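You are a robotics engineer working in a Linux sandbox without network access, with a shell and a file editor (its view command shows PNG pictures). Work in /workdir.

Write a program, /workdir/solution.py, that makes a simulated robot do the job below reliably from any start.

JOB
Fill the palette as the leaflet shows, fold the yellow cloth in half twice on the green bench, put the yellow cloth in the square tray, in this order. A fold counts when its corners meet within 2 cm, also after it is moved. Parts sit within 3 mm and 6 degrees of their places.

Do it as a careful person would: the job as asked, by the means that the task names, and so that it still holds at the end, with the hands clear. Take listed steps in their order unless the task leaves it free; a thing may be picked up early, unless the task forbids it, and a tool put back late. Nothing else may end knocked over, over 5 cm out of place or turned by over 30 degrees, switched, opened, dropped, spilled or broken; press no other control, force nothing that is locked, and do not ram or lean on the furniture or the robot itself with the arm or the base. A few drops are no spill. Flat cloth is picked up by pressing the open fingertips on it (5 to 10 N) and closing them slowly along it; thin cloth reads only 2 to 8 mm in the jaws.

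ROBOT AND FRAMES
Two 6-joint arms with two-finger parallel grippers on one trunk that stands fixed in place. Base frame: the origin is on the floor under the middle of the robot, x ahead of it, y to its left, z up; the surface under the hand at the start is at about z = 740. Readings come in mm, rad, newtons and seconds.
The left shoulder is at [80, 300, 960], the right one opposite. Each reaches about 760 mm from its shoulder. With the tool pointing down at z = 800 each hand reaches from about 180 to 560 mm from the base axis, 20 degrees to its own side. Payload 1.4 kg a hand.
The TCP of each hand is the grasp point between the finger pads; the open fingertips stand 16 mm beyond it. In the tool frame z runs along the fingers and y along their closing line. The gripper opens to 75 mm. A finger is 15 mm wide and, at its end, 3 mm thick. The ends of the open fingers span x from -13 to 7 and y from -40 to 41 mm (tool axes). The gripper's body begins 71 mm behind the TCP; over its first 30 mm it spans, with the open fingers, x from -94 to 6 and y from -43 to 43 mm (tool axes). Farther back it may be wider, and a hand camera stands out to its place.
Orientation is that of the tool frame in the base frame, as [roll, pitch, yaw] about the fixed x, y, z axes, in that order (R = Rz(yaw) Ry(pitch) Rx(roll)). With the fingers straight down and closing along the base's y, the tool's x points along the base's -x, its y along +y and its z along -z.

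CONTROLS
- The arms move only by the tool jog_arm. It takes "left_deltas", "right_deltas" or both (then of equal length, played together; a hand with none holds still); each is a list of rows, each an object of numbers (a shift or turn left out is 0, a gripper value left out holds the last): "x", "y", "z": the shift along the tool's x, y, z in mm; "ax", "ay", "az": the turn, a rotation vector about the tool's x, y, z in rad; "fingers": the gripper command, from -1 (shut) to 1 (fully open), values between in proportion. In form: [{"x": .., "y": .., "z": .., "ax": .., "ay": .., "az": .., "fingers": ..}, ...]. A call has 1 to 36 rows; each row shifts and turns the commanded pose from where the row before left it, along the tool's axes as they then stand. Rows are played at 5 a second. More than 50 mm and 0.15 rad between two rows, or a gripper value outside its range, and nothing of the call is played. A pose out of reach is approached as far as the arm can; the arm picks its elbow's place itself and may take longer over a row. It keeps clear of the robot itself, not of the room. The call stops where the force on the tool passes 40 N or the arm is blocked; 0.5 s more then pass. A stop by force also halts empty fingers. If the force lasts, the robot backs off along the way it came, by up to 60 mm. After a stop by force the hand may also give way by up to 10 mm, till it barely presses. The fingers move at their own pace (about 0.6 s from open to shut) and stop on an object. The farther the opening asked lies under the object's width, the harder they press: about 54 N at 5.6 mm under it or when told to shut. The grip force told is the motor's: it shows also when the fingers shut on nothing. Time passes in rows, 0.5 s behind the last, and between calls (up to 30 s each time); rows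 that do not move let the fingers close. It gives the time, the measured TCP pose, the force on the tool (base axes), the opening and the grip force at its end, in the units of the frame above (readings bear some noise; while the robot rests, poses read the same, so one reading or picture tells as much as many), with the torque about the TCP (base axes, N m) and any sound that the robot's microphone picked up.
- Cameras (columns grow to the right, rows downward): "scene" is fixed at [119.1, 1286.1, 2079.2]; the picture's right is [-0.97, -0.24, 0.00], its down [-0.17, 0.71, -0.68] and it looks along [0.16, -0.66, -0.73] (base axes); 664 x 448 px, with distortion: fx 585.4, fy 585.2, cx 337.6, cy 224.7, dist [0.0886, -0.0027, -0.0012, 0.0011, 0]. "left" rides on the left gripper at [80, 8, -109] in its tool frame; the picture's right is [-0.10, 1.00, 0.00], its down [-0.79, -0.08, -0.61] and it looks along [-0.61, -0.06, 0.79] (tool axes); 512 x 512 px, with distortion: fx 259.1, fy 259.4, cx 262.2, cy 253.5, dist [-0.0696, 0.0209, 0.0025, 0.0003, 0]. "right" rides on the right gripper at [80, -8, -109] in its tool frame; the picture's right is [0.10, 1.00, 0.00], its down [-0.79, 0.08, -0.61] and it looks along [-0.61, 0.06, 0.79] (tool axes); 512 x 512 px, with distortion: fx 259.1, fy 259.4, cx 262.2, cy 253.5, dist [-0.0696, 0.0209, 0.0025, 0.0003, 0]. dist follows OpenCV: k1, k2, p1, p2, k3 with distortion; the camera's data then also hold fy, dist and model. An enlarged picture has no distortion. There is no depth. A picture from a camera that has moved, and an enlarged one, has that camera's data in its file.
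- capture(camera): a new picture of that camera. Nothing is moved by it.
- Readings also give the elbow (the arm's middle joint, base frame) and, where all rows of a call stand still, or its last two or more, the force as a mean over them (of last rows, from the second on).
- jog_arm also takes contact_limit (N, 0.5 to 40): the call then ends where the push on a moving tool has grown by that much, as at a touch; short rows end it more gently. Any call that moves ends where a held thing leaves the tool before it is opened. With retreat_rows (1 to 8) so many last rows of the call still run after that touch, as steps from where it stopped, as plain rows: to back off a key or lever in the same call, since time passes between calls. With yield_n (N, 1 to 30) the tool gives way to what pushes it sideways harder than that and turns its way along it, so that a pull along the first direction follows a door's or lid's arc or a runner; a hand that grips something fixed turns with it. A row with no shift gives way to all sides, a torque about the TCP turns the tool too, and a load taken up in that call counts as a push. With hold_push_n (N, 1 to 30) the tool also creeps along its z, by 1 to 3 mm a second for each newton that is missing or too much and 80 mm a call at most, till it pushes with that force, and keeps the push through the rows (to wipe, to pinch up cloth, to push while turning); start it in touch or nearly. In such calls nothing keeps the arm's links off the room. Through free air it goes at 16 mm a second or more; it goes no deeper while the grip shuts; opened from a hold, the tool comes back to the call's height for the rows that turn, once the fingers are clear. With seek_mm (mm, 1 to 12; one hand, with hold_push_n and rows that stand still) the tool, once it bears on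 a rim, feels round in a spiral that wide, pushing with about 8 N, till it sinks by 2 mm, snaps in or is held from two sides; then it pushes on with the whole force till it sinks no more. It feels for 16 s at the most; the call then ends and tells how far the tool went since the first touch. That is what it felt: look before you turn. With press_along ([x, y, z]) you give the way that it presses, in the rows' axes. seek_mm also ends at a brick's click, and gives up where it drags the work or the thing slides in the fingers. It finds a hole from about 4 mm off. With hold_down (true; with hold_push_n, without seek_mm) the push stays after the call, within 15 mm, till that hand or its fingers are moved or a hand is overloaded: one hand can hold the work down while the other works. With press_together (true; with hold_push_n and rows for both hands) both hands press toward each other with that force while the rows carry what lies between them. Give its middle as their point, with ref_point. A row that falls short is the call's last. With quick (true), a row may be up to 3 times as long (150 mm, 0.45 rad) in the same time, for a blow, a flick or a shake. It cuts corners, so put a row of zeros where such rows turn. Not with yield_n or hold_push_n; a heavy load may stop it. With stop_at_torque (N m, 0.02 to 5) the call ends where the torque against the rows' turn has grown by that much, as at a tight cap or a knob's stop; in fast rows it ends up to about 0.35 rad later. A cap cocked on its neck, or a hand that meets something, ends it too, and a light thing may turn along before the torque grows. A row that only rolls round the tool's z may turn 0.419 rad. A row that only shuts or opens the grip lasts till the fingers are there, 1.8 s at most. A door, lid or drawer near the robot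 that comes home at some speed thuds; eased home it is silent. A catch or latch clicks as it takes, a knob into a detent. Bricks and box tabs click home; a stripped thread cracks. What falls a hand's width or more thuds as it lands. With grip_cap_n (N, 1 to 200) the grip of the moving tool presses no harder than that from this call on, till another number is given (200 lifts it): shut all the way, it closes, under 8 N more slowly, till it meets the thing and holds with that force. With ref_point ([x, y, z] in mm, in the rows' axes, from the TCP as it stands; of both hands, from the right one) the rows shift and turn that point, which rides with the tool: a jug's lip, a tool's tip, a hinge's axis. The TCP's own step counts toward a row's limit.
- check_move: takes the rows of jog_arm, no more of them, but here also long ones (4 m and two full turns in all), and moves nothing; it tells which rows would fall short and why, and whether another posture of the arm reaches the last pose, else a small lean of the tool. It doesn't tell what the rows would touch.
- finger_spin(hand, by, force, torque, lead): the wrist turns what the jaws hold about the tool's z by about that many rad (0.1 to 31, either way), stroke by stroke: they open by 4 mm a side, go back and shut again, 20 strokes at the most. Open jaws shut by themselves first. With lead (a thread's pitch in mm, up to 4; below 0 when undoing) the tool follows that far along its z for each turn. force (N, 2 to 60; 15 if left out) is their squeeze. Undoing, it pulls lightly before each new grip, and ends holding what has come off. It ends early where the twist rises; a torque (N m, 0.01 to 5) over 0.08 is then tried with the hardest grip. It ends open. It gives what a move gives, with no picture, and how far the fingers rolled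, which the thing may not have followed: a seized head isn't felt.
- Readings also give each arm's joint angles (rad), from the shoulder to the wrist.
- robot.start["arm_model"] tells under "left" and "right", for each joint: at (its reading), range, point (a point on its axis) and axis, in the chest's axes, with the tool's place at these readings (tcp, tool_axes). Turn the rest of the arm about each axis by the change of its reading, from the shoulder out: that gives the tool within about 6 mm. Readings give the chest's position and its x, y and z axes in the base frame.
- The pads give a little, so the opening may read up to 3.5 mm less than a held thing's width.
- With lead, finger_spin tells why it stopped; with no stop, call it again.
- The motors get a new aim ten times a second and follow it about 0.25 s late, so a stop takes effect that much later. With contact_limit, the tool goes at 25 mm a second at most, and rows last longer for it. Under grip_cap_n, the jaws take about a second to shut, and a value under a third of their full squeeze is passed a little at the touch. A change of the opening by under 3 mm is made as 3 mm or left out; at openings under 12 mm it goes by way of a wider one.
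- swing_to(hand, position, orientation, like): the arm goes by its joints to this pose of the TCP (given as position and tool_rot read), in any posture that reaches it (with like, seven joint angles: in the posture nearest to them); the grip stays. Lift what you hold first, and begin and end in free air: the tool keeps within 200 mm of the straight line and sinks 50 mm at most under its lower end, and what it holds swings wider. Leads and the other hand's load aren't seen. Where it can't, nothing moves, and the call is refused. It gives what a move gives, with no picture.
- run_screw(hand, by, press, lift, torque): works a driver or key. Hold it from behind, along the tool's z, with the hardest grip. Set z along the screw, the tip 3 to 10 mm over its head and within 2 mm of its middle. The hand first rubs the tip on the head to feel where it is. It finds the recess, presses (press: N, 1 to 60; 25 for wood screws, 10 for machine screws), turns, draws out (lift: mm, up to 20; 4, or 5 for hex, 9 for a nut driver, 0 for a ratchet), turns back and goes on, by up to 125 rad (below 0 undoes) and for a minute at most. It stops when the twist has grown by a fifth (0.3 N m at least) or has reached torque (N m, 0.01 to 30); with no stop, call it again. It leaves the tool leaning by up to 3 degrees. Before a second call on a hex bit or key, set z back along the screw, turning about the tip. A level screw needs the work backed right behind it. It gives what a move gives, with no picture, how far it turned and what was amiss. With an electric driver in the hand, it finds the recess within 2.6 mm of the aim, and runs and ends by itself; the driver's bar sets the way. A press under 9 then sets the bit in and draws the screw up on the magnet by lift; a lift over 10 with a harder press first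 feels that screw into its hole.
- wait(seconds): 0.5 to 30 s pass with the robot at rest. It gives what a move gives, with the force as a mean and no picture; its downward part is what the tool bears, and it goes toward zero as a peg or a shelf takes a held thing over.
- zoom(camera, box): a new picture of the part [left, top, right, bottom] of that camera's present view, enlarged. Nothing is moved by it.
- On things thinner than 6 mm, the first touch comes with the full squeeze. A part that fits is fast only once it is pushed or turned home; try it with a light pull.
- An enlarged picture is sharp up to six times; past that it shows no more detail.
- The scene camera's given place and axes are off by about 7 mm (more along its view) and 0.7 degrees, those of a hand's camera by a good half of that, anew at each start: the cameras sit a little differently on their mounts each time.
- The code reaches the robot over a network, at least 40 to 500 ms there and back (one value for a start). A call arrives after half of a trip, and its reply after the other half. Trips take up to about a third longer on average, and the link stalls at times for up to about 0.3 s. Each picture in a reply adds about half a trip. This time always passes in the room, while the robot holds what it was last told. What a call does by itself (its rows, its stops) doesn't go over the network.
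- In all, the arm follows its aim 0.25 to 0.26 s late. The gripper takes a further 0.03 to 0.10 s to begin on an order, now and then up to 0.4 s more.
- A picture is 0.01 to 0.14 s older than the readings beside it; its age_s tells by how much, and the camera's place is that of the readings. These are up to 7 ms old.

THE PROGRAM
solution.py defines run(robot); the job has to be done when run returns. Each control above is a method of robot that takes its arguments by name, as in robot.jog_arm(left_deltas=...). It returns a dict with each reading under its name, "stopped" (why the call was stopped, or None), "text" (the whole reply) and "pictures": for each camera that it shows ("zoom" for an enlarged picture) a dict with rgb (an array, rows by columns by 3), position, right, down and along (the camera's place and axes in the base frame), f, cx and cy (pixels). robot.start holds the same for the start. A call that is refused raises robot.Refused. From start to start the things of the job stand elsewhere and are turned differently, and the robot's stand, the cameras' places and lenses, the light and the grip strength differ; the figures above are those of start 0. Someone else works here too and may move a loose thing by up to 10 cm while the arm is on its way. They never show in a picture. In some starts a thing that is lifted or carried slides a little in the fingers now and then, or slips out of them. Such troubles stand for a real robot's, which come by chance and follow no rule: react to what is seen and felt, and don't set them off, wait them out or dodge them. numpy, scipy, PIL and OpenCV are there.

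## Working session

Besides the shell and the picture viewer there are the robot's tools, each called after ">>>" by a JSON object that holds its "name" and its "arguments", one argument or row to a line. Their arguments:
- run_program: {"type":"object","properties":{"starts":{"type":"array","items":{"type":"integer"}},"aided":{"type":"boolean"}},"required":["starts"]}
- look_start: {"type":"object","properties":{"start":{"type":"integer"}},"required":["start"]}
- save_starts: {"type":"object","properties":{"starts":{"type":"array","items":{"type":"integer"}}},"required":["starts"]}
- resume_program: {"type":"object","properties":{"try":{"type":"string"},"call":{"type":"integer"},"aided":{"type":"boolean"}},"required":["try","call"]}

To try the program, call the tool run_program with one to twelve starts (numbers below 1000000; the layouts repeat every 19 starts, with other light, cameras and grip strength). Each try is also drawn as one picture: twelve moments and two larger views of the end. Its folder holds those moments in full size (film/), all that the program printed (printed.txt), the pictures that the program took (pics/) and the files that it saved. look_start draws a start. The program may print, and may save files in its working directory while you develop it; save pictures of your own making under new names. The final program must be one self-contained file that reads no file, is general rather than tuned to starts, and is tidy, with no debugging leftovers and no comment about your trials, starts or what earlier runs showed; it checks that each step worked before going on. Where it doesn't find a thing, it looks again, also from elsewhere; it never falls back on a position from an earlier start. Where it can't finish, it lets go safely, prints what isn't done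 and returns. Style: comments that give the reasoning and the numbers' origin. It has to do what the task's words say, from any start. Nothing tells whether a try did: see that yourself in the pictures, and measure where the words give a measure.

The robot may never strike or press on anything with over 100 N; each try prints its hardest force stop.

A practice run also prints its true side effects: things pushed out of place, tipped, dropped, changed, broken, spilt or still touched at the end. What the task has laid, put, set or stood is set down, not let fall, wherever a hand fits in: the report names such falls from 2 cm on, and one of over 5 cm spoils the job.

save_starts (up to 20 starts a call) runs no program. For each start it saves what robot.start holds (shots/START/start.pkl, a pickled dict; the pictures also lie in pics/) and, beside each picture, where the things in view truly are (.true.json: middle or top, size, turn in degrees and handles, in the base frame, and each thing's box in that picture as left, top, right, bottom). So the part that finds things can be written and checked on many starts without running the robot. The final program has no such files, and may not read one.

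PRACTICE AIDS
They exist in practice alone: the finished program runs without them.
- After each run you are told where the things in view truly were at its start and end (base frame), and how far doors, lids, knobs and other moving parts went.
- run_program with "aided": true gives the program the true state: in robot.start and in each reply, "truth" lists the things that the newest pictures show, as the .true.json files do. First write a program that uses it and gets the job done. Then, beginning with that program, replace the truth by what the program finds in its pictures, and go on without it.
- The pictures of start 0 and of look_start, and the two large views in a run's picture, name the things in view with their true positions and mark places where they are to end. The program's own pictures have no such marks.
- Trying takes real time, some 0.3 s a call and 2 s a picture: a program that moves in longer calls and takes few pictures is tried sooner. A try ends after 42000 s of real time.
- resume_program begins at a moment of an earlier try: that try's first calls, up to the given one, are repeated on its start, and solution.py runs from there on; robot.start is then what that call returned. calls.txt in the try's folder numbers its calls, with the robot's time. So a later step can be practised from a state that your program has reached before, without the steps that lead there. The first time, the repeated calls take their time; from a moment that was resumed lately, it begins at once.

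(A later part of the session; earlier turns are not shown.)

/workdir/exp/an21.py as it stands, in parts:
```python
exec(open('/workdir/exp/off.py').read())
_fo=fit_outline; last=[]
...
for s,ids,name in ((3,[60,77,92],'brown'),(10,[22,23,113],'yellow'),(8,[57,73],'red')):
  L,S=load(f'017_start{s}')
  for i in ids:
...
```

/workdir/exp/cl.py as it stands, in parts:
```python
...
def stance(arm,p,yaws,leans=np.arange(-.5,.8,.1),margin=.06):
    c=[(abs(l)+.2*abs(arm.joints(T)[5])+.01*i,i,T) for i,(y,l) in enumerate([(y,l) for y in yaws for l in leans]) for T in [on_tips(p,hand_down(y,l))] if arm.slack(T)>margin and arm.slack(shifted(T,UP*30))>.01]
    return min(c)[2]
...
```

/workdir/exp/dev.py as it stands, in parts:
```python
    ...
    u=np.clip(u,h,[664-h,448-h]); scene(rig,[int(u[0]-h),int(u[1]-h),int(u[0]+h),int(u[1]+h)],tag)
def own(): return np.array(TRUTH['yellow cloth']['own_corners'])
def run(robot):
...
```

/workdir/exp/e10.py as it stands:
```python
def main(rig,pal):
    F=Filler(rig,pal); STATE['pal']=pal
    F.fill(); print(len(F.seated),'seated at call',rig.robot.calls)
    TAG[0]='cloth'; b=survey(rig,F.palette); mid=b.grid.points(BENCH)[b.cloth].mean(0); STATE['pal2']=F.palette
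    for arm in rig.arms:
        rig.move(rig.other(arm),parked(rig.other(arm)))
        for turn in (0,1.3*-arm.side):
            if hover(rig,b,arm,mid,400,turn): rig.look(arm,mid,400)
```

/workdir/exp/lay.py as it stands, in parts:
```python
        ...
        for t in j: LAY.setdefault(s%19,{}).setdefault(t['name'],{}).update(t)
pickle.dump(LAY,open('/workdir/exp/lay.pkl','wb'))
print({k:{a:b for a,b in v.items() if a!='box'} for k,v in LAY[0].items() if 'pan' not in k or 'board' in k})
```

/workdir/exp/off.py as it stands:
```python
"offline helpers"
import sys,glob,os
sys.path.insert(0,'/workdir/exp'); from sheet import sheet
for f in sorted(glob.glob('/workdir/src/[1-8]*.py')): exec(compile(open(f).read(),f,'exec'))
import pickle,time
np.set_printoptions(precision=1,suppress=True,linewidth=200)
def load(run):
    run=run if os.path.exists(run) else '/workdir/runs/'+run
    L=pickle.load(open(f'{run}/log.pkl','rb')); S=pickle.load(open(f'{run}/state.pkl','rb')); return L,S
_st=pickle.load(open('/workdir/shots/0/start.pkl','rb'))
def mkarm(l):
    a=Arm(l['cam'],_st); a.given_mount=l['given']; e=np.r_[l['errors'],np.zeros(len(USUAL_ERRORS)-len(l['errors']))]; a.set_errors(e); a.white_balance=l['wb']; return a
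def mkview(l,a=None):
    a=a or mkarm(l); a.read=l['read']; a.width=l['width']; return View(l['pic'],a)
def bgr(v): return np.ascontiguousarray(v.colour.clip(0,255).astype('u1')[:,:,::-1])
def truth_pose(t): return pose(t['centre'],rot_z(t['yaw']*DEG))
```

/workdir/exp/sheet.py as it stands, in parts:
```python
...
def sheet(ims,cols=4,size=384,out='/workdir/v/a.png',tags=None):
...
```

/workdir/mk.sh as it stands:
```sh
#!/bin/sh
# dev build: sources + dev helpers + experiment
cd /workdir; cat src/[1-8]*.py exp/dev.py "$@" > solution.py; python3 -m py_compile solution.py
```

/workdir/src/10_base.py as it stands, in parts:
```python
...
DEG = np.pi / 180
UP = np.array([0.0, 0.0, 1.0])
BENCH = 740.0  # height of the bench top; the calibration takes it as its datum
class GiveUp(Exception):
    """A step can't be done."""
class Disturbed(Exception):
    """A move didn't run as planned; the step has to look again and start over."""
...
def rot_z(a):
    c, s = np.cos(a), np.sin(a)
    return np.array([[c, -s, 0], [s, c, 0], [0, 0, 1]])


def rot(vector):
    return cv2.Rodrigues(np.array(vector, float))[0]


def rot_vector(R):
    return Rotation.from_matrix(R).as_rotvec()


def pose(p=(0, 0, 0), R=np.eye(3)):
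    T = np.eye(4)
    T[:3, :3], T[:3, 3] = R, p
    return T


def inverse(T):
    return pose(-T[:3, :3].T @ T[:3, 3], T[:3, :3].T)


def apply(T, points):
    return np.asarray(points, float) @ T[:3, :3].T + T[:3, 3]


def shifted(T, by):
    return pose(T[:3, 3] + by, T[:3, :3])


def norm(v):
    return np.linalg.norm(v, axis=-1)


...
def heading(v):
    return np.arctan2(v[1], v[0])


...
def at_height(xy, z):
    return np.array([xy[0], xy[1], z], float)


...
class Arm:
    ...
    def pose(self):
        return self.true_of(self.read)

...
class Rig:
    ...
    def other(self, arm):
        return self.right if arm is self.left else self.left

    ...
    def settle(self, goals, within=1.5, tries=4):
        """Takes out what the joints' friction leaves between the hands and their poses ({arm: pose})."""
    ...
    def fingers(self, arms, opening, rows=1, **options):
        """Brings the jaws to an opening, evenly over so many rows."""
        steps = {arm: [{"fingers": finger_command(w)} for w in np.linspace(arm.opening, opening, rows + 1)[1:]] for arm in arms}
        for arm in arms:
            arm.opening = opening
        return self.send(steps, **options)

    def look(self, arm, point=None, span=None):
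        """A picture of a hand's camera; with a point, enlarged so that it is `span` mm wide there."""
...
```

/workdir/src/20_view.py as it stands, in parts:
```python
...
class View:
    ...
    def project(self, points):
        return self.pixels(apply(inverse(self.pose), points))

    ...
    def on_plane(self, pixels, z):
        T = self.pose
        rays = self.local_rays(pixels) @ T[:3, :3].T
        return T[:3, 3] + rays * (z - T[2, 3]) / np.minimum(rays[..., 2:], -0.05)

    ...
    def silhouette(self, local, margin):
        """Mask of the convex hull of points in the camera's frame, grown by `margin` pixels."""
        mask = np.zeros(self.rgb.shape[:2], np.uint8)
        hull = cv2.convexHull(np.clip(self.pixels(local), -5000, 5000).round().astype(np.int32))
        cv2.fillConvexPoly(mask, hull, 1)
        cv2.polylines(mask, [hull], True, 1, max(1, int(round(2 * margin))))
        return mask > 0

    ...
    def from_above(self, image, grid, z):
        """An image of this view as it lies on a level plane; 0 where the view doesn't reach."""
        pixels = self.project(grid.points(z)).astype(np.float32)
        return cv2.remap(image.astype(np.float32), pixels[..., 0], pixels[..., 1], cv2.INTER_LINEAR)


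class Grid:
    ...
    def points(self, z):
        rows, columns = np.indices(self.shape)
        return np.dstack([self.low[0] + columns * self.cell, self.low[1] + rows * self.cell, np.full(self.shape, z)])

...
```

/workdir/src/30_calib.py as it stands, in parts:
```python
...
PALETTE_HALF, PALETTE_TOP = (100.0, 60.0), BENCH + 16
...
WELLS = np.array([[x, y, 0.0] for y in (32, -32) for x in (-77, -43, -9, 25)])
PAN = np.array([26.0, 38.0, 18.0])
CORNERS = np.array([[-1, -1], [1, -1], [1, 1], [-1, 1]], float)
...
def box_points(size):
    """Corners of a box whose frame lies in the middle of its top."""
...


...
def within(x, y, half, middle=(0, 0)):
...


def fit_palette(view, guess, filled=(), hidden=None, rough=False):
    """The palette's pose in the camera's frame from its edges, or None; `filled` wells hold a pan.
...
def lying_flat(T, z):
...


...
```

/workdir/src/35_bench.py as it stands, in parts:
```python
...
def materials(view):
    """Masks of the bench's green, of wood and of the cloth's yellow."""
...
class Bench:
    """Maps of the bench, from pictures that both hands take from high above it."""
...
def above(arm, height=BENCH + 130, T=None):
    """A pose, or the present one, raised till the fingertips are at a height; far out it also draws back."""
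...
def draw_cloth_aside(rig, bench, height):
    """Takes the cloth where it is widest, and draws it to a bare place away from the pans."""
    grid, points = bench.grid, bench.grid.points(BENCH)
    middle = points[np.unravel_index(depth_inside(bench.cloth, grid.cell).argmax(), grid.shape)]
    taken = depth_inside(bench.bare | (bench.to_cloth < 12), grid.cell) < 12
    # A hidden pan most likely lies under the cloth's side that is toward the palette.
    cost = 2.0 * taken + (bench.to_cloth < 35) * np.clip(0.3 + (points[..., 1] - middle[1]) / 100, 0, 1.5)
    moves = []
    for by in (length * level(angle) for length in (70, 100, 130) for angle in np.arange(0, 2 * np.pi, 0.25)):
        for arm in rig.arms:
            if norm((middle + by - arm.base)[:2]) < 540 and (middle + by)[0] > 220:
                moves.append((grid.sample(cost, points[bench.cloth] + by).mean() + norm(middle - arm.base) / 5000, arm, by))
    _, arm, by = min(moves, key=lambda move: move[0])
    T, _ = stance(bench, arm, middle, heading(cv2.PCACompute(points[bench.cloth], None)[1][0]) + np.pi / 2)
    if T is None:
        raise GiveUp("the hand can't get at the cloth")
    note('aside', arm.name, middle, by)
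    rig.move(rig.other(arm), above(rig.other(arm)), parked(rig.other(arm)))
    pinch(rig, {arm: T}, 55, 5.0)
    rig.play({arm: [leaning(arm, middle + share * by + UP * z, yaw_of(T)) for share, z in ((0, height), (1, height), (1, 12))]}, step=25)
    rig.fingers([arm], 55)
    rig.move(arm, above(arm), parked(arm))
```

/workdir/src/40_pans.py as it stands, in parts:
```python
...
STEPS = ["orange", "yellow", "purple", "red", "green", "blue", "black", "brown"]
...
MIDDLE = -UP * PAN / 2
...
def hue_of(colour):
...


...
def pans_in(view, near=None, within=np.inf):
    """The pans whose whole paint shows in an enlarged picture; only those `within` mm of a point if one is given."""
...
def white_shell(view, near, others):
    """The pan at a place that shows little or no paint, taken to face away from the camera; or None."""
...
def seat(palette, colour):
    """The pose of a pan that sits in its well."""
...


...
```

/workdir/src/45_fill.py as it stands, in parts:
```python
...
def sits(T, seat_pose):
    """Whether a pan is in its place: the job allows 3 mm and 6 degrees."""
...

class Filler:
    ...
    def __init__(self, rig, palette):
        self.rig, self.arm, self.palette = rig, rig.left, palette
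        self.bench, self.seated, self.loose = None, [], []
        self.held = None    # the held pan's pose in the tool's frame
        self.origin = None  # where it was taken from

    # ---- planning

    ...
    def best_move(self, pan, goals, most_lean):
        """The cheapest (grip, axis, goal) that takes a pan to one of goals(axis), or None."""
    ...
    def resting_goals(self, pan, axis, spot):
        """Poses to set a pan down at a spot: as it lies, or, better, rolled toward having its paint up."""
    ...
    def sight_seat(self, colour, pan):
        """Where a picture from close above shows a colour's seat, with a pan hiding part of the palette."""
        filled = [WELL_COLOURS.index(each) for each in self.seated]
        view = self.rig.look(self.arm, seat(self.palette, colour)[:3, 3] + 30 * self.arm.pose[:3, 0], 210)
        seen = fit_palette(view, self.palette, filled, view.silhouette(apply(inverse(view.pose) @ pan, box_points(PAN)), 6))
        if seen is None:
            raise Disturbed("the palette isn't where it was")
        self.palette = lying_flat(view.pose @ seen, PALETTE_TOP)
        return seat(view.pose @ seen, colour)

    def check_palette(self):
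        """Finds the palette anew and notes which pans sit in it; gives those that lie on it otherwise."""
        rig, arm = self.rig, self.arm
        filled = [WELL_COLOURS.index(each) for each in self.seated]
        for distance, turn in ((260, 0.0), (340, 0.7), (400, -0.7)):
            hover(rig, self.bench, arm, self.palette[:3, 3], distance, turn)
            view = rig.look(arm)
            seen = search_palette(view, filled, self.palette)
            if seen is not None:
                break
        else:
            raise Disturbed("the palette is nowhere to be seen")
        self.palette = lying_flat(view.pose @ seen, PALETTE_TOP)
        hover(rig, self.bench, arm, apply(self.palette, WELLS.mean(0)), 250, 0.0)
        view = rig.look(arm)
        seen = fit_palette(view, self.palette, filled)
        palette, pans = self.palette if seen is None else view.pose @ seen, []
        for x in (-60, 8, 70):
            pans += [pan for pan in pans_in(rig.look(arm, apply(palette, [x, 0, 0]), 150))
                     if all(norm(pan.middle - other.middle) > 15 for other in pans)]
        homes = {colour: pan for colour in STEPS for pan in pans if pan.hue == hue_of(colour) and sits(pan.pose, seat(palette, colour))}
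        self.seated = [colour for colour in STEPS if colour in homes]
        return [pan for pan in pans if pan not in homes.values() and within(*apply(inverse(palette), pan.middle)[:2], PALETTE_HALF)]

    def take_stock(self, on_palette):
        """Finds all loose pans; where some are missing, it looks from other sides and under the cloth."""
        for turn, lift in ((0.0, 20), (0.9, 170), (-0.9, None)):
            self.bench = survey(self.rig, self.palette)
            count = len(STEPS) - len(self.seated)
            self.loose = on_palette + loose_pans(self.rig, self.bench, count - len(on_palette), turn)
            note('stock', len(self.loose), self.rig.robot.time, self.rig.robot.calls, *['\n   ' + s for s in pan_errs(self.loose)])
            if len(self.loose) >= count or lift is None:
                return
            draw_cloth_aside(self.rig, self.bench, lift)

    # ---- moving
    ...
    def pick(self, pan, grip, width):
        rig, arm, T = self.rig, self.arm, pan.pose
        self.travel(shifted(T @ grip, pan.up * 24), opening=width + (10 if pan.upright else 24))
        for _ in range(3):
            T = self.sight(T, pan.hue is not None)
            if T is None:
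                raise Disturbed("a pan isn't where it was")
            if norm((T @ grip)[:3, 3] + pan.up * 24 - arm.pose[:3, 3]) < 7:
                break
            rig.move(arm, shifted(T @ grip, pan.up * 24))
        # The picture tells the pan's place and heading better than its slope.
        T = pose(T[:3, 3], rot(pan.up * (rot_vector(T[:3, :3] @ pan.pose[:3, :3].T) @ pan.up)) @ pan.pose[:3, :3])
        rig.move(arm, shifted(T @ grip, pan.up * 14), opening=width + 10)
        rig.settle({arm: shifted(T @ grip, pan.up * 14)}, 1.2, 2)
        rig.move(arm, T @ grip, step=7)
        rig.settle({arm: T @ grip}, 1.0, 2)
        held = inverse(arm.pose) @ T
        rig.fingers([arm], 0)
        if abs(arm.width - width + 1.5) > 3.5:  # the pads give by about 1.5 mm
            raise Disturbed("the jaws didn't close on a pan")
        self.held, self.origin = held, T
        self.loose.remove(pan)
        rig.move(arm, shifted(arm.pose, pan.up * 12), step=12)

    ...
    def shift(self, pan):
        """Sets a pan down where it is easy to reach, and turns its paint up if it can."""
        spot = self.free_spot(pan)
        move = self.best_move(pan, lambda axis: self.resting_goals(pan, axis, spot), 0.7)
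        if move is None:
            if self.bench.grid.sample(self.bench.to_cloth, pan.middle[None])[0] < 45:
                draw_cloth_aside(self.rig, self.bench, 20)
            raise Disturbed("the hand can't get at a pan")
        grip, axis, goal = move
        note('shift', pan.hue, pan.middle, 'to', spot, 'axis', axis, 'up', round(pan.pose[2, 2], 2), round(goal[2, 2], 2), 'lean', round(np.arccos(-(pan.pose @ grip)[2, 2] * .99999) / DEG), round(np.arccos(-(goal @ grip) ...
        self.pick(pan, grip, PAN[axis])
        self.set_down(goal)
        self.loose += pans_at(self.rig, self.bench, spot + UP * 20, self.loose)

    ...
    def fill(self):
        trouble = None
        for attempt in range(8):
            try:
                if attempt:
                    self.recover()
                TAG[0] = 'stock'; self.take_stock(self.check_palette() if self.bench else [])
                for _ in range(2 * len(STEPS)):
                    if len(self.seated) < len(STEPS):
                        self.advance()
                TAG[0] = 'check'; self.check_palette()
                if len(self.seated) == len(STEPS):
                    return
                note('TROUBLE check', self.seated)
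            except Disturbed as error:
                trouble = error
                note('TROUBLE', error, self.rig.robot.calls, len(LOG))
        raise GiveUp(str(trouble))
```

```bash
cd /workdir; python3 - <<'E'
def sub(f,a,b):
    s=open(f).read(); assert s.count(a)==1,(f,a,s.count(a)); open(f,'w').write(s.replace(a,b))
f='src/45_fill.py'
sub(f,'''        if T is None:
            pans = pans_in(view, expected[:3, 3], 14) or [white_shell(view, apply(expected, MIDDLE)) if expected[2, 2] < 0.75 else None]
            T = pans[0].pose if pans[0] else None
''','''        if T is None:
            middle = apply(expected, MIDDLE)
            others = [pan for pan in self.loose if norm(pan.middle - middle) > 14]
            pans = pans_in(view, expected[:3, 3], 14) or [white_shell(view, middle, others) if expected[2, 2] < 0.75 else None]
            T = pans[0].pose if pans[0] else None
''')
sub(f,'''        seen = fit_palette(view, self.palette, filled, view.silhouette(apply(inverse(view.pose) @ pan, box_points(PAN)), 6))
        if seen is None:
            raise Disturbed("the palette isn't where it was")
        self.palette = lying_flat(view.pose @ seen, PALETTE_TOP)
        return seat(view.pose @ seen, colour)
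''','''        hidden = view.silhouette(apply(inverse(view.pose) @ pan, box_points(PAN)), 6)
        # Seen with the hand turned another way, the palette may seem to lie a few mm off.
        for offset in ([0, 0, 0], [4, 0, 0], [-4, 0, 0], [0, 4, 0], [0, -4, 0]):
            seen = fit_palette(view, self.palette @ pose(offset), filled, hidden)
            if seen is not None:
                self.palette = lying_flat(view.pose @ seen, PALETTE_TOP)
                return seat(view.pose @ seen, colour)
        raise Disturbed("the palette isn't where it was")
''')
sub(f,'''        for x in (-60, 8, 70):
            pans += [pan for pan in pans_in(rig.look(arm, apply(palette, [x, 0, 0]), 150))
                     if all(norm(pan.middle - other.middle) > 15 for other in pans)]
        homes = {colour: pan for colour in STEPS for pan in pans if pan.hue == hue_of(colour) and sits(pan.pose, seat(palette, colour))}
        self.seated = [colour for colour in STEPS if colour in homes]
        return [pan for pan in pans if pan not in homes.values() and within(*apply(inverse(palette), pan.middle)[:2], PALETTE_HALF)]
''','''        for x in (-60, 8, 70):
            for y in (28, -28):
                view = rig.look(arm, apply(palette, [x, y, 5]), 120)
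                pans += [pan for pan in pans_in(view) if all(norm(pan.middle - other.middle) > 15 for other in pans)]
        homes = {colour: pan for colour in STEPS for pan in pans if pan.hue == hue_of(colour) and sits(pan.pose, seat(palette, colour))}
        self.seated = [colour for colour in STEPS if colour in homes]
        # An empty well looks like black paint that is nearer to the camera, behind which lies the well's middle.
        empty = lambda pan: pan.hue == "black" and norm(apply(palette, WELLS) - view.on_plane(view.project(pan.pose[:3, 3]), PALETTE_TOP)).min() < 6
        return [pan for pan in pans if pan not in homes.values() and not empty(pan)
                and within(*apply(inverse(palette), pan.middle)[:2], PALETTE_HALF)]
''')
sub(f,'''        for turn, lift in ((0.0, 20), (0.9, 170), (-0.9, None)):
            self.bench''','''        for turn in (0.0, 0.9, -0.9):
            self.bench''')
sub(f,'''            if len(self.loose) >= count or lift is None:
                return
            draw_cloth_aside(self.rig, self.bench, lift)
''','''            if len(self.loose) >= count:
                return
            if turn > 0 or (turn == 0 and not self.uncovered):
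                self.uncover()

    def uncover(self):
        """Moves the cloth; from the second time on it is lifted, since a dragged cloth may take a pan along."""
        self.uncovered += 1
        draw_cloth_aside(self.rig, self.bench, 20 if self.uncovered == 1 else 170)
''')
sub(f,'''        self.origin = None  # where it was taken from
''','''        self.origin = None  # where it was taken from
        self.uncovered = 0  # how often the cloth was moved
''')
sub(f,'''                raise Disturbed("a pan isn't where it was")
            if norm(''','''                raise Disturbed("a pan isn't where it was")
            # The picture tells the pan's place and heading better than its slope.
            T = pose(T[:3, 3], rot(pan.up * (rot_vector(T[:3, :3] @ pan.pose[:3, :3].T) @ pan.up)) @ pan.pose[:3, :3])
            if norm(''')
sub(f,'''            rig.move(arm, shifted(T @ grip, pan.up * 24))
        # The picture tells the pan's place and heading better than its slope.
        T = pose(T[:3, 3], rot(pan.up * (rot_vector(T[:3, :3] @ pan.pose[:3, :3].T) @ pan.up)) @ pan.pose[:3, :3])
''','''            rig.move(arm, shifted(T @ grip, pan.up * 24))
''')
sub(f,'''                draw_cloth_aside(self.rig, self.bench, 20)
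            raise''','''                self.uncover()
            raise''')
sub(f,'''        move = self.best_move(pan, lambda axis: self.resting_goals(pan, axis, spot), 0.7)
''','''        if pan.upright and norm(pan.middle - spot) < 25:
            raise Disturbed("the hand can't get at a well")
        move = self.best_move(pan, lambda axis: self.resting_goals(pan, axis, spot), 0.7)
''')
sub(f,'''        for attempt in range(8):''','''        for attempt in range(7):''')
f='src/35_bench.py'
sub(f,'''            if norm((middle + by - arm.base)[:2]) < 540 and (middle + by)[0] > 220:''','''            if norm((middle + by - arm.base)[:2]) < 540 and 270 < (middle + by)[0] < 510:''')
sub(f,'''    _, arm, by = min(moves, key=lambda move: move[0])
    T, _ = stance(bench, arm, middle, heading(cv2.PCACompute(points[bench.cloth], None)[1][0]) + np.pi / 2)
    if T is None:
        raise GiveUp("the hand can't get at the cloth")
''','''    _, arm, by = min(moves, key=lambda move: move[0], default=(0, None, None))
    T = arm and stance(bench, arm, middle, heading(cv2.PCACompute(points[bench.cloth], None)[1][0]) + np.pi / 2)[0]
    if T is None:
        raise Disturbed("the hand can't get at the cloth")
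''')
E
./mk.sh exp/e10.py; cat exp/cl.py exp/e9.py
```

```text
Z=[160,130,360,330]
TIPS=np.array([0,0,16.])
def on_tips(p,R): return pose(p-R@TIPS,R)
def stance(arm,p,yaws,leans=np.arange(-.5,.8,.1),margin=.06):
    c=[(abs(l)+.2*abs(arm.joints(T)[5])+.01*i,i,T) for i,(y,l) in enumerate([(y,l) for y in yaws for l in leans]) for T in [on_tips(p,hand_down(y,l))] if arm.slack(T)>margin and arm.slack(shifted(T,UP*30))>.01]
    return min(c)[2]
def reach(arm,p,yaw):
    for lean in np.arange(0,1.5,.07):
        T=on_tips(p,hand_down(yaw,lean,heading(p-arm.base)))
        if arm.slack(T)>.08: return T
    raise GiveUp(f'reach {p} {yaw}')
def tips(a): return apply(a.pose,TIPS)
def yaw_of(T): return heading(np.cross(T[:3,1],UP))
def raised(a,dz): return reach(a,tips(a)+UP*dz,yaw_of(a.pose))
def pinch(rig,G,opening=45,force=7,slide=None,look=True):
    rig.move_both({a:[reach(a,apply(T,TIPS)+UP*90,yaw_of(T)),shifted(T,UP*30)] for a,T in G.items()},opening=opening)
    rig.move_both({a:[shifted(T,UP*10)] for a,T in G.items()},step=25); rig.settle({a:shifted(T,UP*10) for a,T in G.items()},2,3)
    for a,T in G.items():
        rig.play({a:[shifted(T,-UP*2)]},step=6)
        if look: rig.look(a,Z)
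        sl=T[:3,:3].T@(slide[a] if slide else np.zeros(3))/8
        rows=[{'fingers':finger_command(opening)}]*5+[{'fingers':finger_command(w),'x':sl[0],'y':sl[1],'z':sl[2]} for w in np.linspace(opening,0,9)[1:]]+[{'fingers':-1}]
        s=rig.send({a:rows},hold_push_n=force,press_along=[float(v) for v in T[:3,:3].T@-UP]); a.opening=0; a.aim=a.read
        note('pinch',a.name,s,a.pose[:3,3]-T[:3,3],a.force,a.width)
    rig.move_both({a:[raised(a,35)] for a in G},step=15)
    for a in G:
        if look: rig.look(a,Z)
        note('  held',a.name,a.width,'tips',tips(a),'corner in tool',min(apply(inverse(a.pose),own()),key=norm))
def report(tag):
    C=own(); note(tag,C.astype(int).tolist(),norm(C-np.roll(C,-1,0)).round(),TRUTH['yellow cloth']['lies_open'],TRUTH['yellow cloth']['top_z'])
def overview(rig,mid):
    L,R=rig.arms
    rig.move_both({a:[raised(a,60)] for a in rig.arms if a.pose[2,3]<850} or {L:[L.goal]},step=25)
    rig.move_both({R:[parked(R)],L:[reach(L,np.array([mid[0]-30,mid[1]+30,1040]),-.3)]},opening=75); rig.look(L); report('seen')
def grip_along(a,p,d):
    yaw=heading(d)-np.pi/2; return stance(a,at_height(p,BENCH),[yaw,yaw+np.pi])
def lay(rig,y0,xe):
    L,R=rig.arms
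    both=lambda x,h,z:{a:[reach(a,np.array([x,y0+a.side*h,z]),-a.side*.7)] for a in rig.arms}
    h=min(125,norm(tips(L)-tips(R))/2)
    path=[both(400,h,880),both(230,h,1050)]; rig.move_both({a:[p[a][0] for p in path] for a in rig.arms},step=25,loaded=True)
    rig.move_both(both(230,150,1050),loaded=True); h=norm(tips(L)-tips(R))/2; note('sep',2*h,L.force,R.force); report('hang')
    path=[both(*p) for p in ((240,h+2,1020),(330,h+2,930),(xe-100,h+2,815),(xe-30,h+1,770),(xe,h-2,758))]
    rig.move_both({a:[p[a][0] for p in path] for a in rig.arms},step=25,loaded=True); report('laid'); note([tips(a) for a in rig.arms])
    rig.fingers(rig.arms,30,2); report('open'); note([tips(a) for a in rig.arms])
    overview(rig,[xe-120,y0]); note('flat at call',rig.robot.calls)
def main(rig,pal):
    L,R=rig.arms; robot=rig.robot; TAG[0]='spread'
    overview(rig,[400,0])
    C=own(); mid=C.mean(0); G={a:grip_along(a,c+unit(mid-c)*18,mid-c) for a,c in ((L,C[3]),(R,C[2]))}
    pinch(rig,G,40); lay(rig,-10,490)
    TAG[0]='fold1'; C=own(); ex=unit(C[3]+C[2]-C[0]-C[1]); ey=np.cross(UP,ex)
    G={a:grip_along(a,c-ex*16-a.side*ey*14,ex) for a,c in ((L,C[3]),(R,C[2]))}; note([yaw_of(T)/DEG for T in G.values()])
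    pinch(rig,G,36,slide={a:-ex*10 for a in G}); note('held at call',robot.calls); report('held')
    S={a:tips(a) for a in G}; E={a:at_height(t+ex*30-a.side*ey*14,BENCH+12) for a,t in ((L,C[0]),(R,C[1]))}; paths={a:[] for a in G}
    for u in np.linspace(0,1,9)[1:]:
        for a in G: paths[a].append(reach(a,S[a]+(E[a]-S[a])*(1-np.cos(u*np.pi))/2+UP*85*np.sin(u*np.pi),yaw_of(G[a])))
    rig.move_both(paths,step=25); rig.settle({a:p[-1] for a,p in paths.items()},2,2); report('over'); note([tips(a) for a in G]); rig.look(L,Z); rig.look(R,Z)
    rig.fingers(rig.arms,30,2); rig.look(L,Z); rig.look(R,Z); report('open')
    overview(rig,[mid[0]-80,0]); note('folded at call',robot.calls)
```

```bash
cd /workdir; python3 - <<'E'
exec(open('exp/off.py').read())
ims=[];tags=[]
for s in (6,8,12,16):
    L,S=load(f'017_start{s}')
    ids=[i for i,l in enumerate(L) if l['tag']=='cloth'][6:]
    for i in ids:
        v=mkview(L[i]); im=bgr(v); oc=np.array(L[i]['truth']['yellow cloth']['own_corners'])
        for k,p in enumerate(v.project(oc)): cv2.circle(im,tuple(p.round().astype(int)),5,(255,0,0),1); cv2.putText(im,str(k),tuple(p.round().astype(int)+6),0,.5,(255,0,0),1)
        ims.append(im); tags.append(f's{s} {i}')
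    print(s,L[ids[0]]['truth']['yellow cloth'])
sheet(ims,4,420,tags=tags)
E
```

```text
6 {'name': 'yellow cloth', 'centre': [404.0, 81.0, 760.0], 'corners': [[530.0, 111.0, 774.0], [530.0, 174.0, 741.0], [325.0, 109.0, 750.0], [367.0, -22.0, 745.0]], 'top_z': 796.0, 'own_corners': [[336.0, 107.0, 741.0], [390.0, 15.0, 741.0], [444.0, -7.0, 741.0], [530.0, 174.0, 741.0]], 'lies_open': 0.25}
8 {'name': 'yellow cloth', 'centre': [452.0, -77.0, 758.0], 'corners': [[552.0, 0.0, 741.0], [348.0, -13.0, 745.0], [316.0, -140.0, 750.0], [523.0, -193.0, 741.0]], 'top_z': 798.0, 'own_corners': [[336.0, -21.0, 742.0], [327.0, -143.0, 741.0], [523.0, -193.0, 741.0], [513.0, 7.0, 749.0]], 'lies_open': 0.33}
12 {'name': 'yellow cloth', 'centre': [399.0, -57.0, 758.0], 'corners': [[510.0, -44.0, 741.0], [507.0, 41.0, 742.0], [322.0, -35.0, 756.0], [372.0, -159.0, 745.0]], 'top_z': 793.0, 'own_corners': [[338.0, -26.0, 741.0], [393.0, -121.0, 741.0], [434.0, -146.0, 741.0], [507.0, 41.0, 742.0]], 'lies_open': 0.25}
16 {'name': 'yellow cloth', 'centre': [425.0, -11.0, 760.0], 'corners': [[524.0, 21.0, 752.0], [503.0, 109.0, 767.0], [355.0, 12.0, 765.0], [387.0, -121.0, 753.0]], 'top_z': 802.0, 'own_corners': [[358.0, 8.0, 741.0], [421.0, -82.0, 741.0], [465.0, -92.0, 741.0], [516.0, 102.0, 744.0]], 'lies_open': 0.23}
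```

View /workdir/v/a.png

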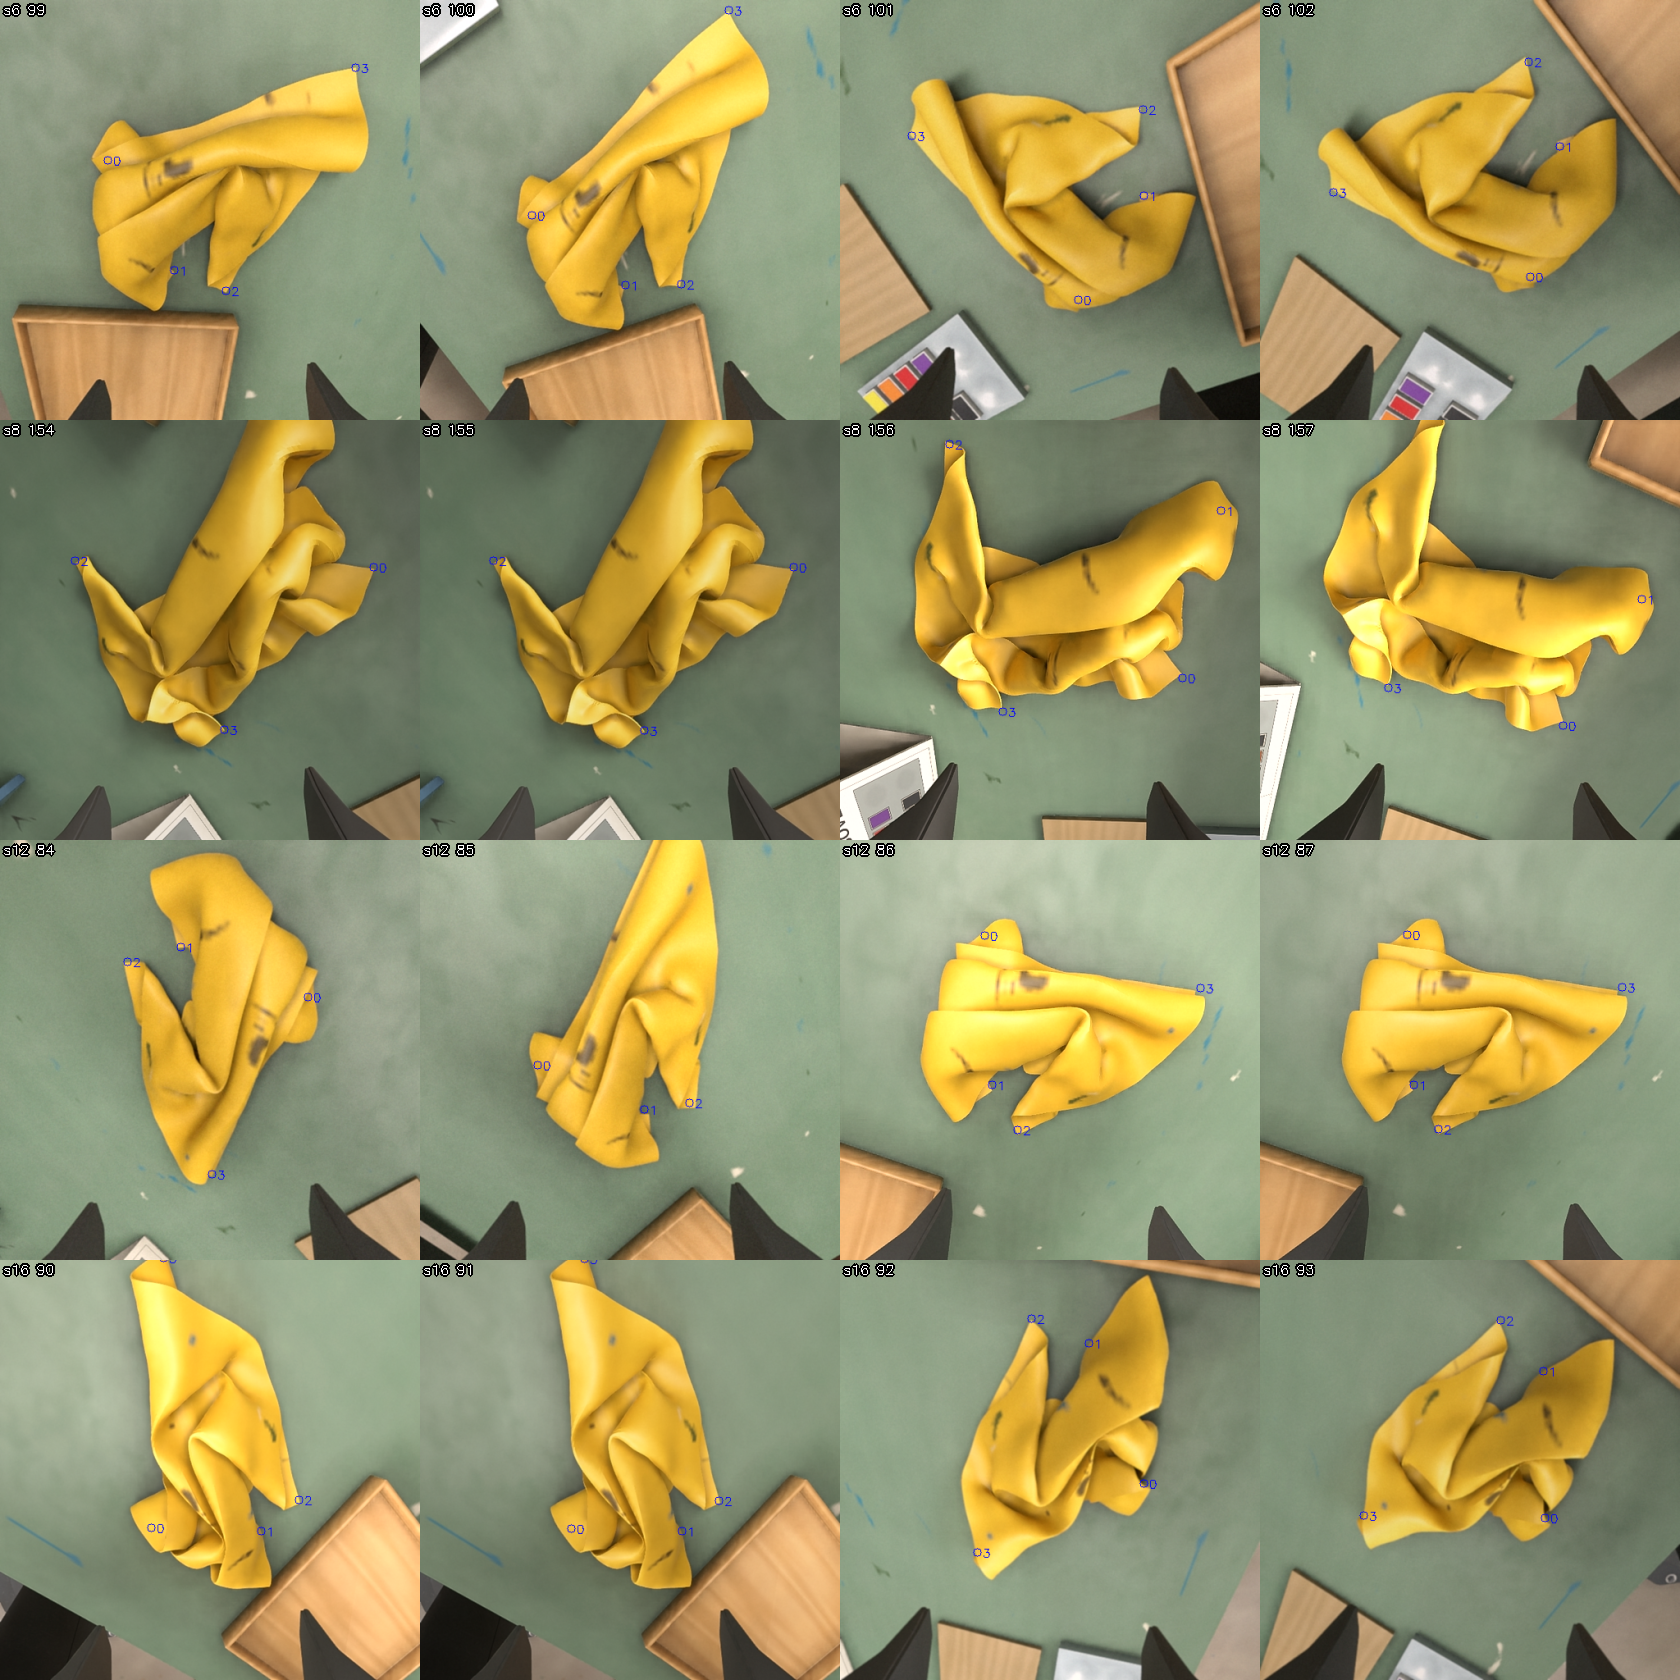

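```bash
cd /workdir; python3 - <<'E'
exec(open('exp/off.py').read())
lay=pickle.load(open('exp/lay.pkl','rb'))
k0=list(lay)[0] if isinstance(lay,dict) else 0
print(type(lay),{k:{a:b for a,b in v.items() if a in('centre','yaw','size','top')} for k,v in lay[k0].items() if 'paint' not in k})
ims=[]
for s in range(19):
    t=lay[s]; im=np.full((400,520,3),255,'u1')
    P=lambda p:np.column_stack([(600-np.array(p)[...,1].ravel())*.42,(950-np.array(p)[...,0].ravel())*.42]).round().astype(np.int32)
    for k,v in t.items():
        if 'own_corners' in v:
            c=P(v['own_corners']); cv2.polylines(im,[c],True,(0,200,255),2)
            for i,p in enumerate(c): cv2.putText(im,str(i),tuple(p),0,.5,(0,0,255),1)
        elif 'size' in v and 'centre' in v and max(v['size'])<700:
            q=apply(pose(v['centre'],rot_z(v.get('yaw',0)*DEG)),np.c_[CORNERS*np.array(v['size'][:2])/2,np.zeros(4)]); cv2.polylines(im,[P(q)],True,(255,0,0) if 'paint' in k else (0,0,0),1)
        elif 'bench' in k and 'top' in v:
            n=v['top'][0]-400; cv2.polylines(im,[P([[n,600],[n,-600]])],True,(0,150,0),1)
    cv2.polylines(im,[P([[220,152],[525,152],[525,-152],[220,-152]])],True,(200,0,200),1)
    ims.append(im)
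sheet(ims,5,340,tags=list(range(19)))
E
```

```text
<class 'dict'> {'china palette': {'centre': [254.0, 324.0, 748.0], 'size': [200.0, 120.0, 16.0], 'yaw': -87.0}, 'yellow cloth': {'centre': [393.0, 13.0, 759.0]}, 'green bench': {'top': [550.0, 250.0, 740.0], 'size': [1380.0, 800.0], 'yaw': -90.0}, 'square tray': {'top': [305.0, -291.0, 745.0], 'size': [220.0, 220.0, 30.0], 'yaw': -82.0, 'centre': [305.0, -291.0, 755.0]}, 'pan board': {'centre': [415.0, 330.0, 744.0], 'size': [240.0, 140.0, 9.0], 'yaw': -90.0}}
```

View /workdir/v/a.png

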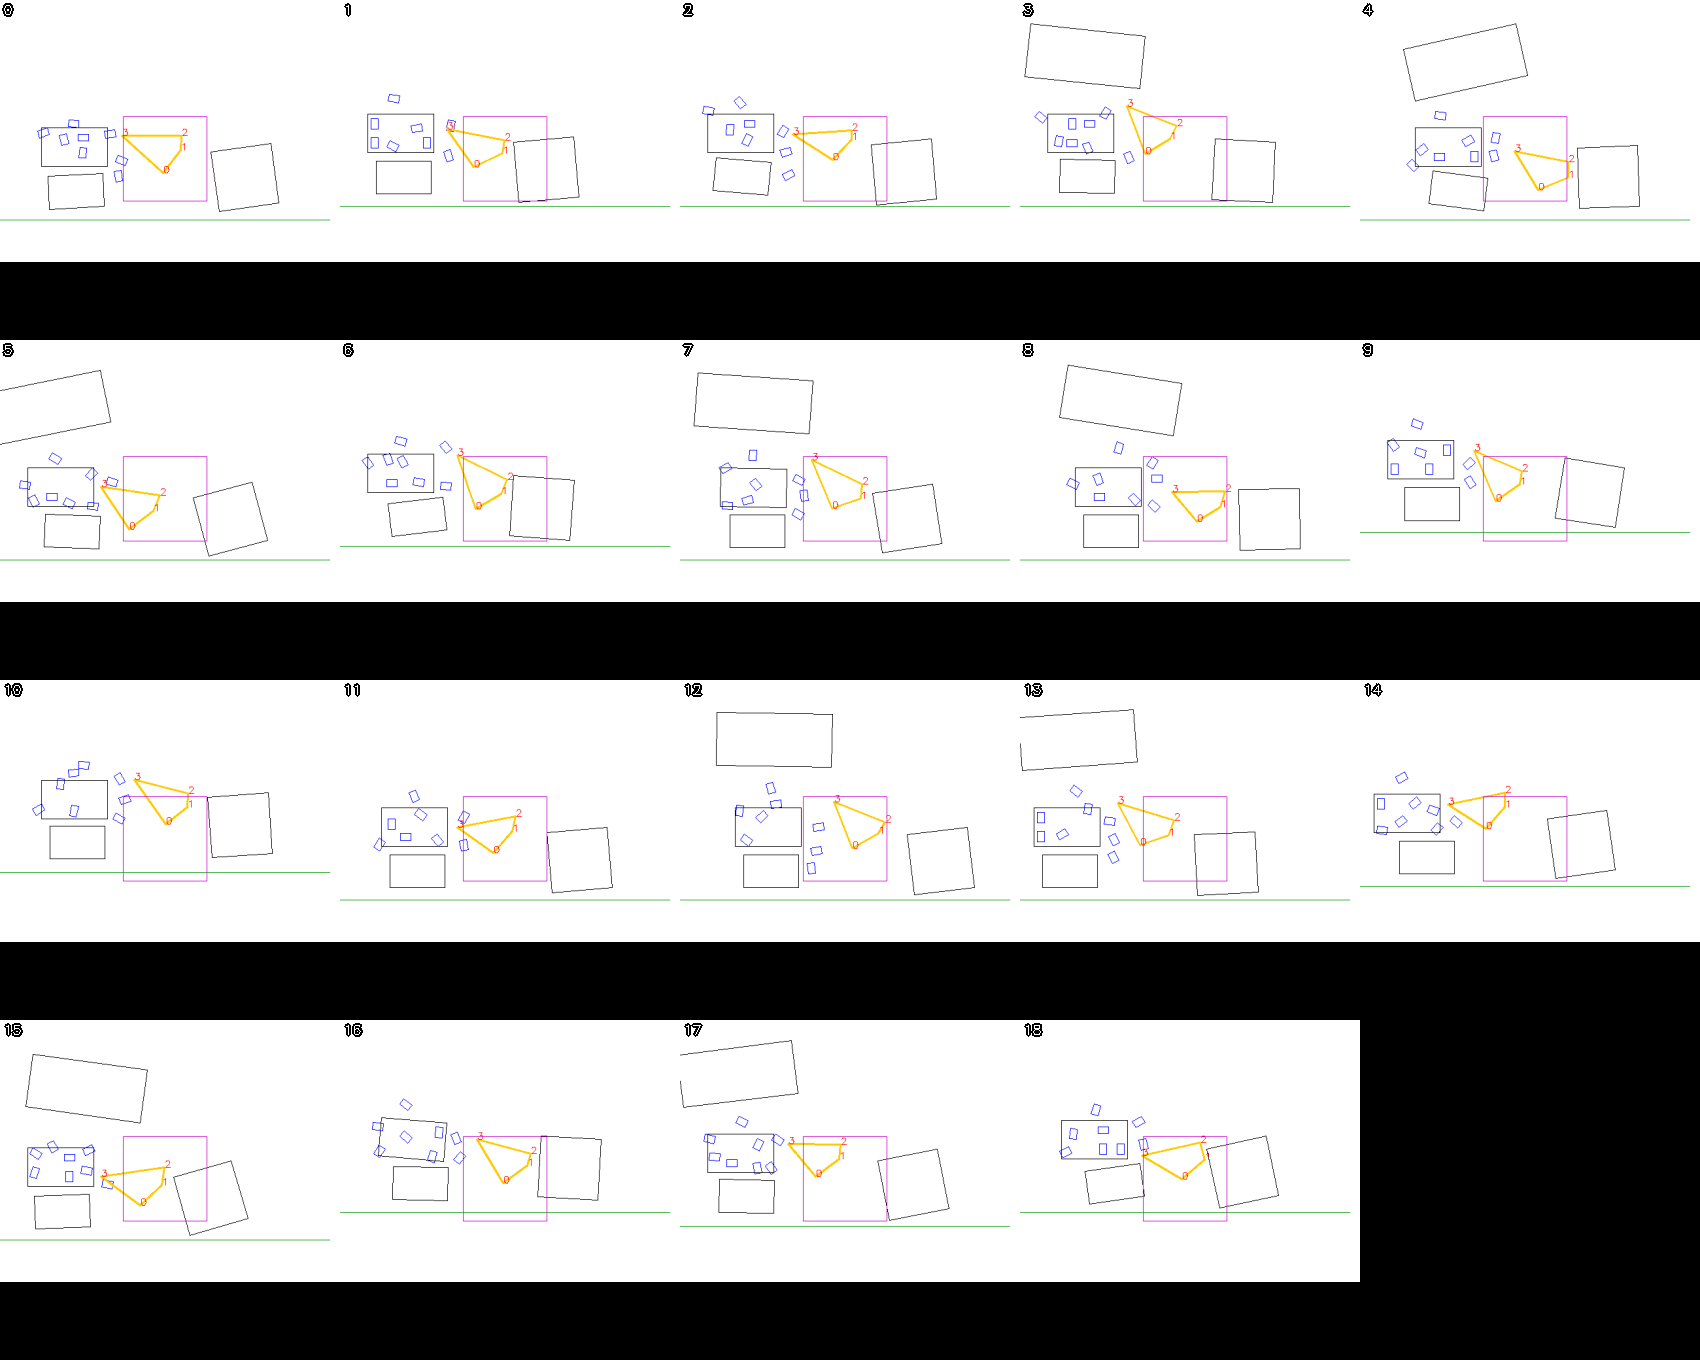

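```bash
cd /workdir; cat > src/50_tray.py <<'E'


# ------------------------------------------------------------------ the tray

TRAY_HALF, TRAY_WALL = 110.0, 6.0
TRAY_FLOOR, TRAY_TOP = BENCH + 5, BENCH + 30


def find_tray(views):
    """The tray's pose at the height of its floor, turned by less than 45 degrees."""
    def shape(x, y):
        out = np.maximum(abs(x), abs(y)) - TRAY_HALF
        band, around = (out > -18) & (out < 0), (out >= 0) & (out < 18)
        return band / band.sum() - around / around.sum()

    # Upright walls stand where the pictures show wood both at their foot and at their top.
    grid = Bench.grid
    wood, other = np.zeros((2,) + grid.shape)
    for view in views:
        green, wooden, _ = materials(view)
        wood += view.from_above(wooden, grid, TRAY_TOP)
        other += np.maximum(view.from_above(green, grid, BENCH), view.from_above(green, grid, TRAY_TOP))
    score, T = match_shape(np.clip(wood, 0, 1) * np.clip(1 - other, 0, 1), grid, shape, 185, np.arange(-45, 45, 1.5) * DEG)
    if score < 0.55:
        raise Disturbed("the tray is nowhere to be seen")
    return shifted(T, UP * TRAY_FLOOR)


def tray_corners(tray):
    return apply(tray, np.column_stack([CORNERS * TRAY_HALF, np.zeros(4)]))


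def slide_tray(rig, bench, tray, by):
    """Takes the tray by its right wall, and slides it along the bench."""
    arm = rig.right
    wall = at_height(apply(tray, [0, TRAY_WALL / 2 - TRAY_HALF, 0]), TRAY_TOP - 14)
    T, _ = stance(bench, arm, wall, heading(tray[:3, 1]))
    if T is None:
        raise Disturbed("the hand can't get at the tray")
    rig.move(arm, above(arm), above(arm, BENCH + 90, T), shifted(T, UP * 30), opening=32)
    rig.settle({arm: shifted(T, UP * 30)}, 2, 2)
    rig.move(arm, T, step=10)
    rig.fingers([arm], 0)
    held = 2 < arm.width < 10
    if held:
        rig.move(arm, shifted(T, by), step=15)
    rig.fingers([arm], 32)
    rig.move(arm, shifted(arm.pose, UP * 30), above(arm), step=25)
    if not held:
        raise Disturbed("the jaws didn't close on the tray")
E
cat > exp/an22.py <<'E'
exec(open('/workdir/exp/off.py').read())
_m=match_shape
def match_shape(*a):
    global sc; r=_m(*a); sc=r[0]; return r
for r in sorted(glob.glob('/workdir/runs/01[67]_*')):
    L,S=load(r); i=[k for k,l in enumerate(L) if l['tag']=='stock'][0]
    vs=[mkview(l) for l in L[i:i+6]]; t=L[i+5]['truth']['square tray']; t0=time.time()
    try: T=find_tray(vs); print(r[-11:],round(sc,2),T[:2,3]-t['centre'][:2],round((heading(T[:3,0])/DEG-t['yaw']+45)%90-45,1),'pal',S['pal'][:2,3]-L[i+5]['truth']['china palette']['centre'][:2],round(time.time()-t0,1))
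    except Exception as e: print(r,e,sc)
E
python3 exp/an22.py
```

```text
016_start13 0.87 [ 0. -6.] 0.0 pal [-1.1  1.6] 1.1
/016_start3 0.92 [-1. -5.] 0.0 pal [1.4 1.9] 1.2
/016_start4 0.91 [ 0. -2.] 1.0 pal [2.3 1. ] 0.9
/016_start9 0.95 [-1. -4.] 0.0 pal [1.8 2.4] 1.1
/017_start1 0.93 [ 1. -4.] -0.5 pal [0.3 0.6] 1.0
017_start10 0.86 [ 2. -3.] -1.0 pal [2.9 0.8] 1.0
017_start12 0.93 [ 6. -5.] 0.5 pal [-0.1 -0.4] 1.0
017_start15 0.88 [ 1. -2.] 0.5 pal [-0.7  3.6] 1.0
017_start16 0.92 [0. 1.] 0.0 pal [0.9 3. ] 1.0
/017_start2 0.93 [ 3. -2.] -0.5 pal [-1.3  2.5] 1.1
/017_start3 0.92 [-1. -5.] 0.0 pal [1.4 1.9] 0.9
/017_start5 0.92 [ 2. -2.] 0.0 pal [0.8 2.4] 1.0
/017_start6 0.88 [-2. -4.] 1.0 pal [2.3 3.7] 1.0
/017_start8 0.95 [ 3. -4.] -1.0 pal [0.8 1.8] 1.0
```

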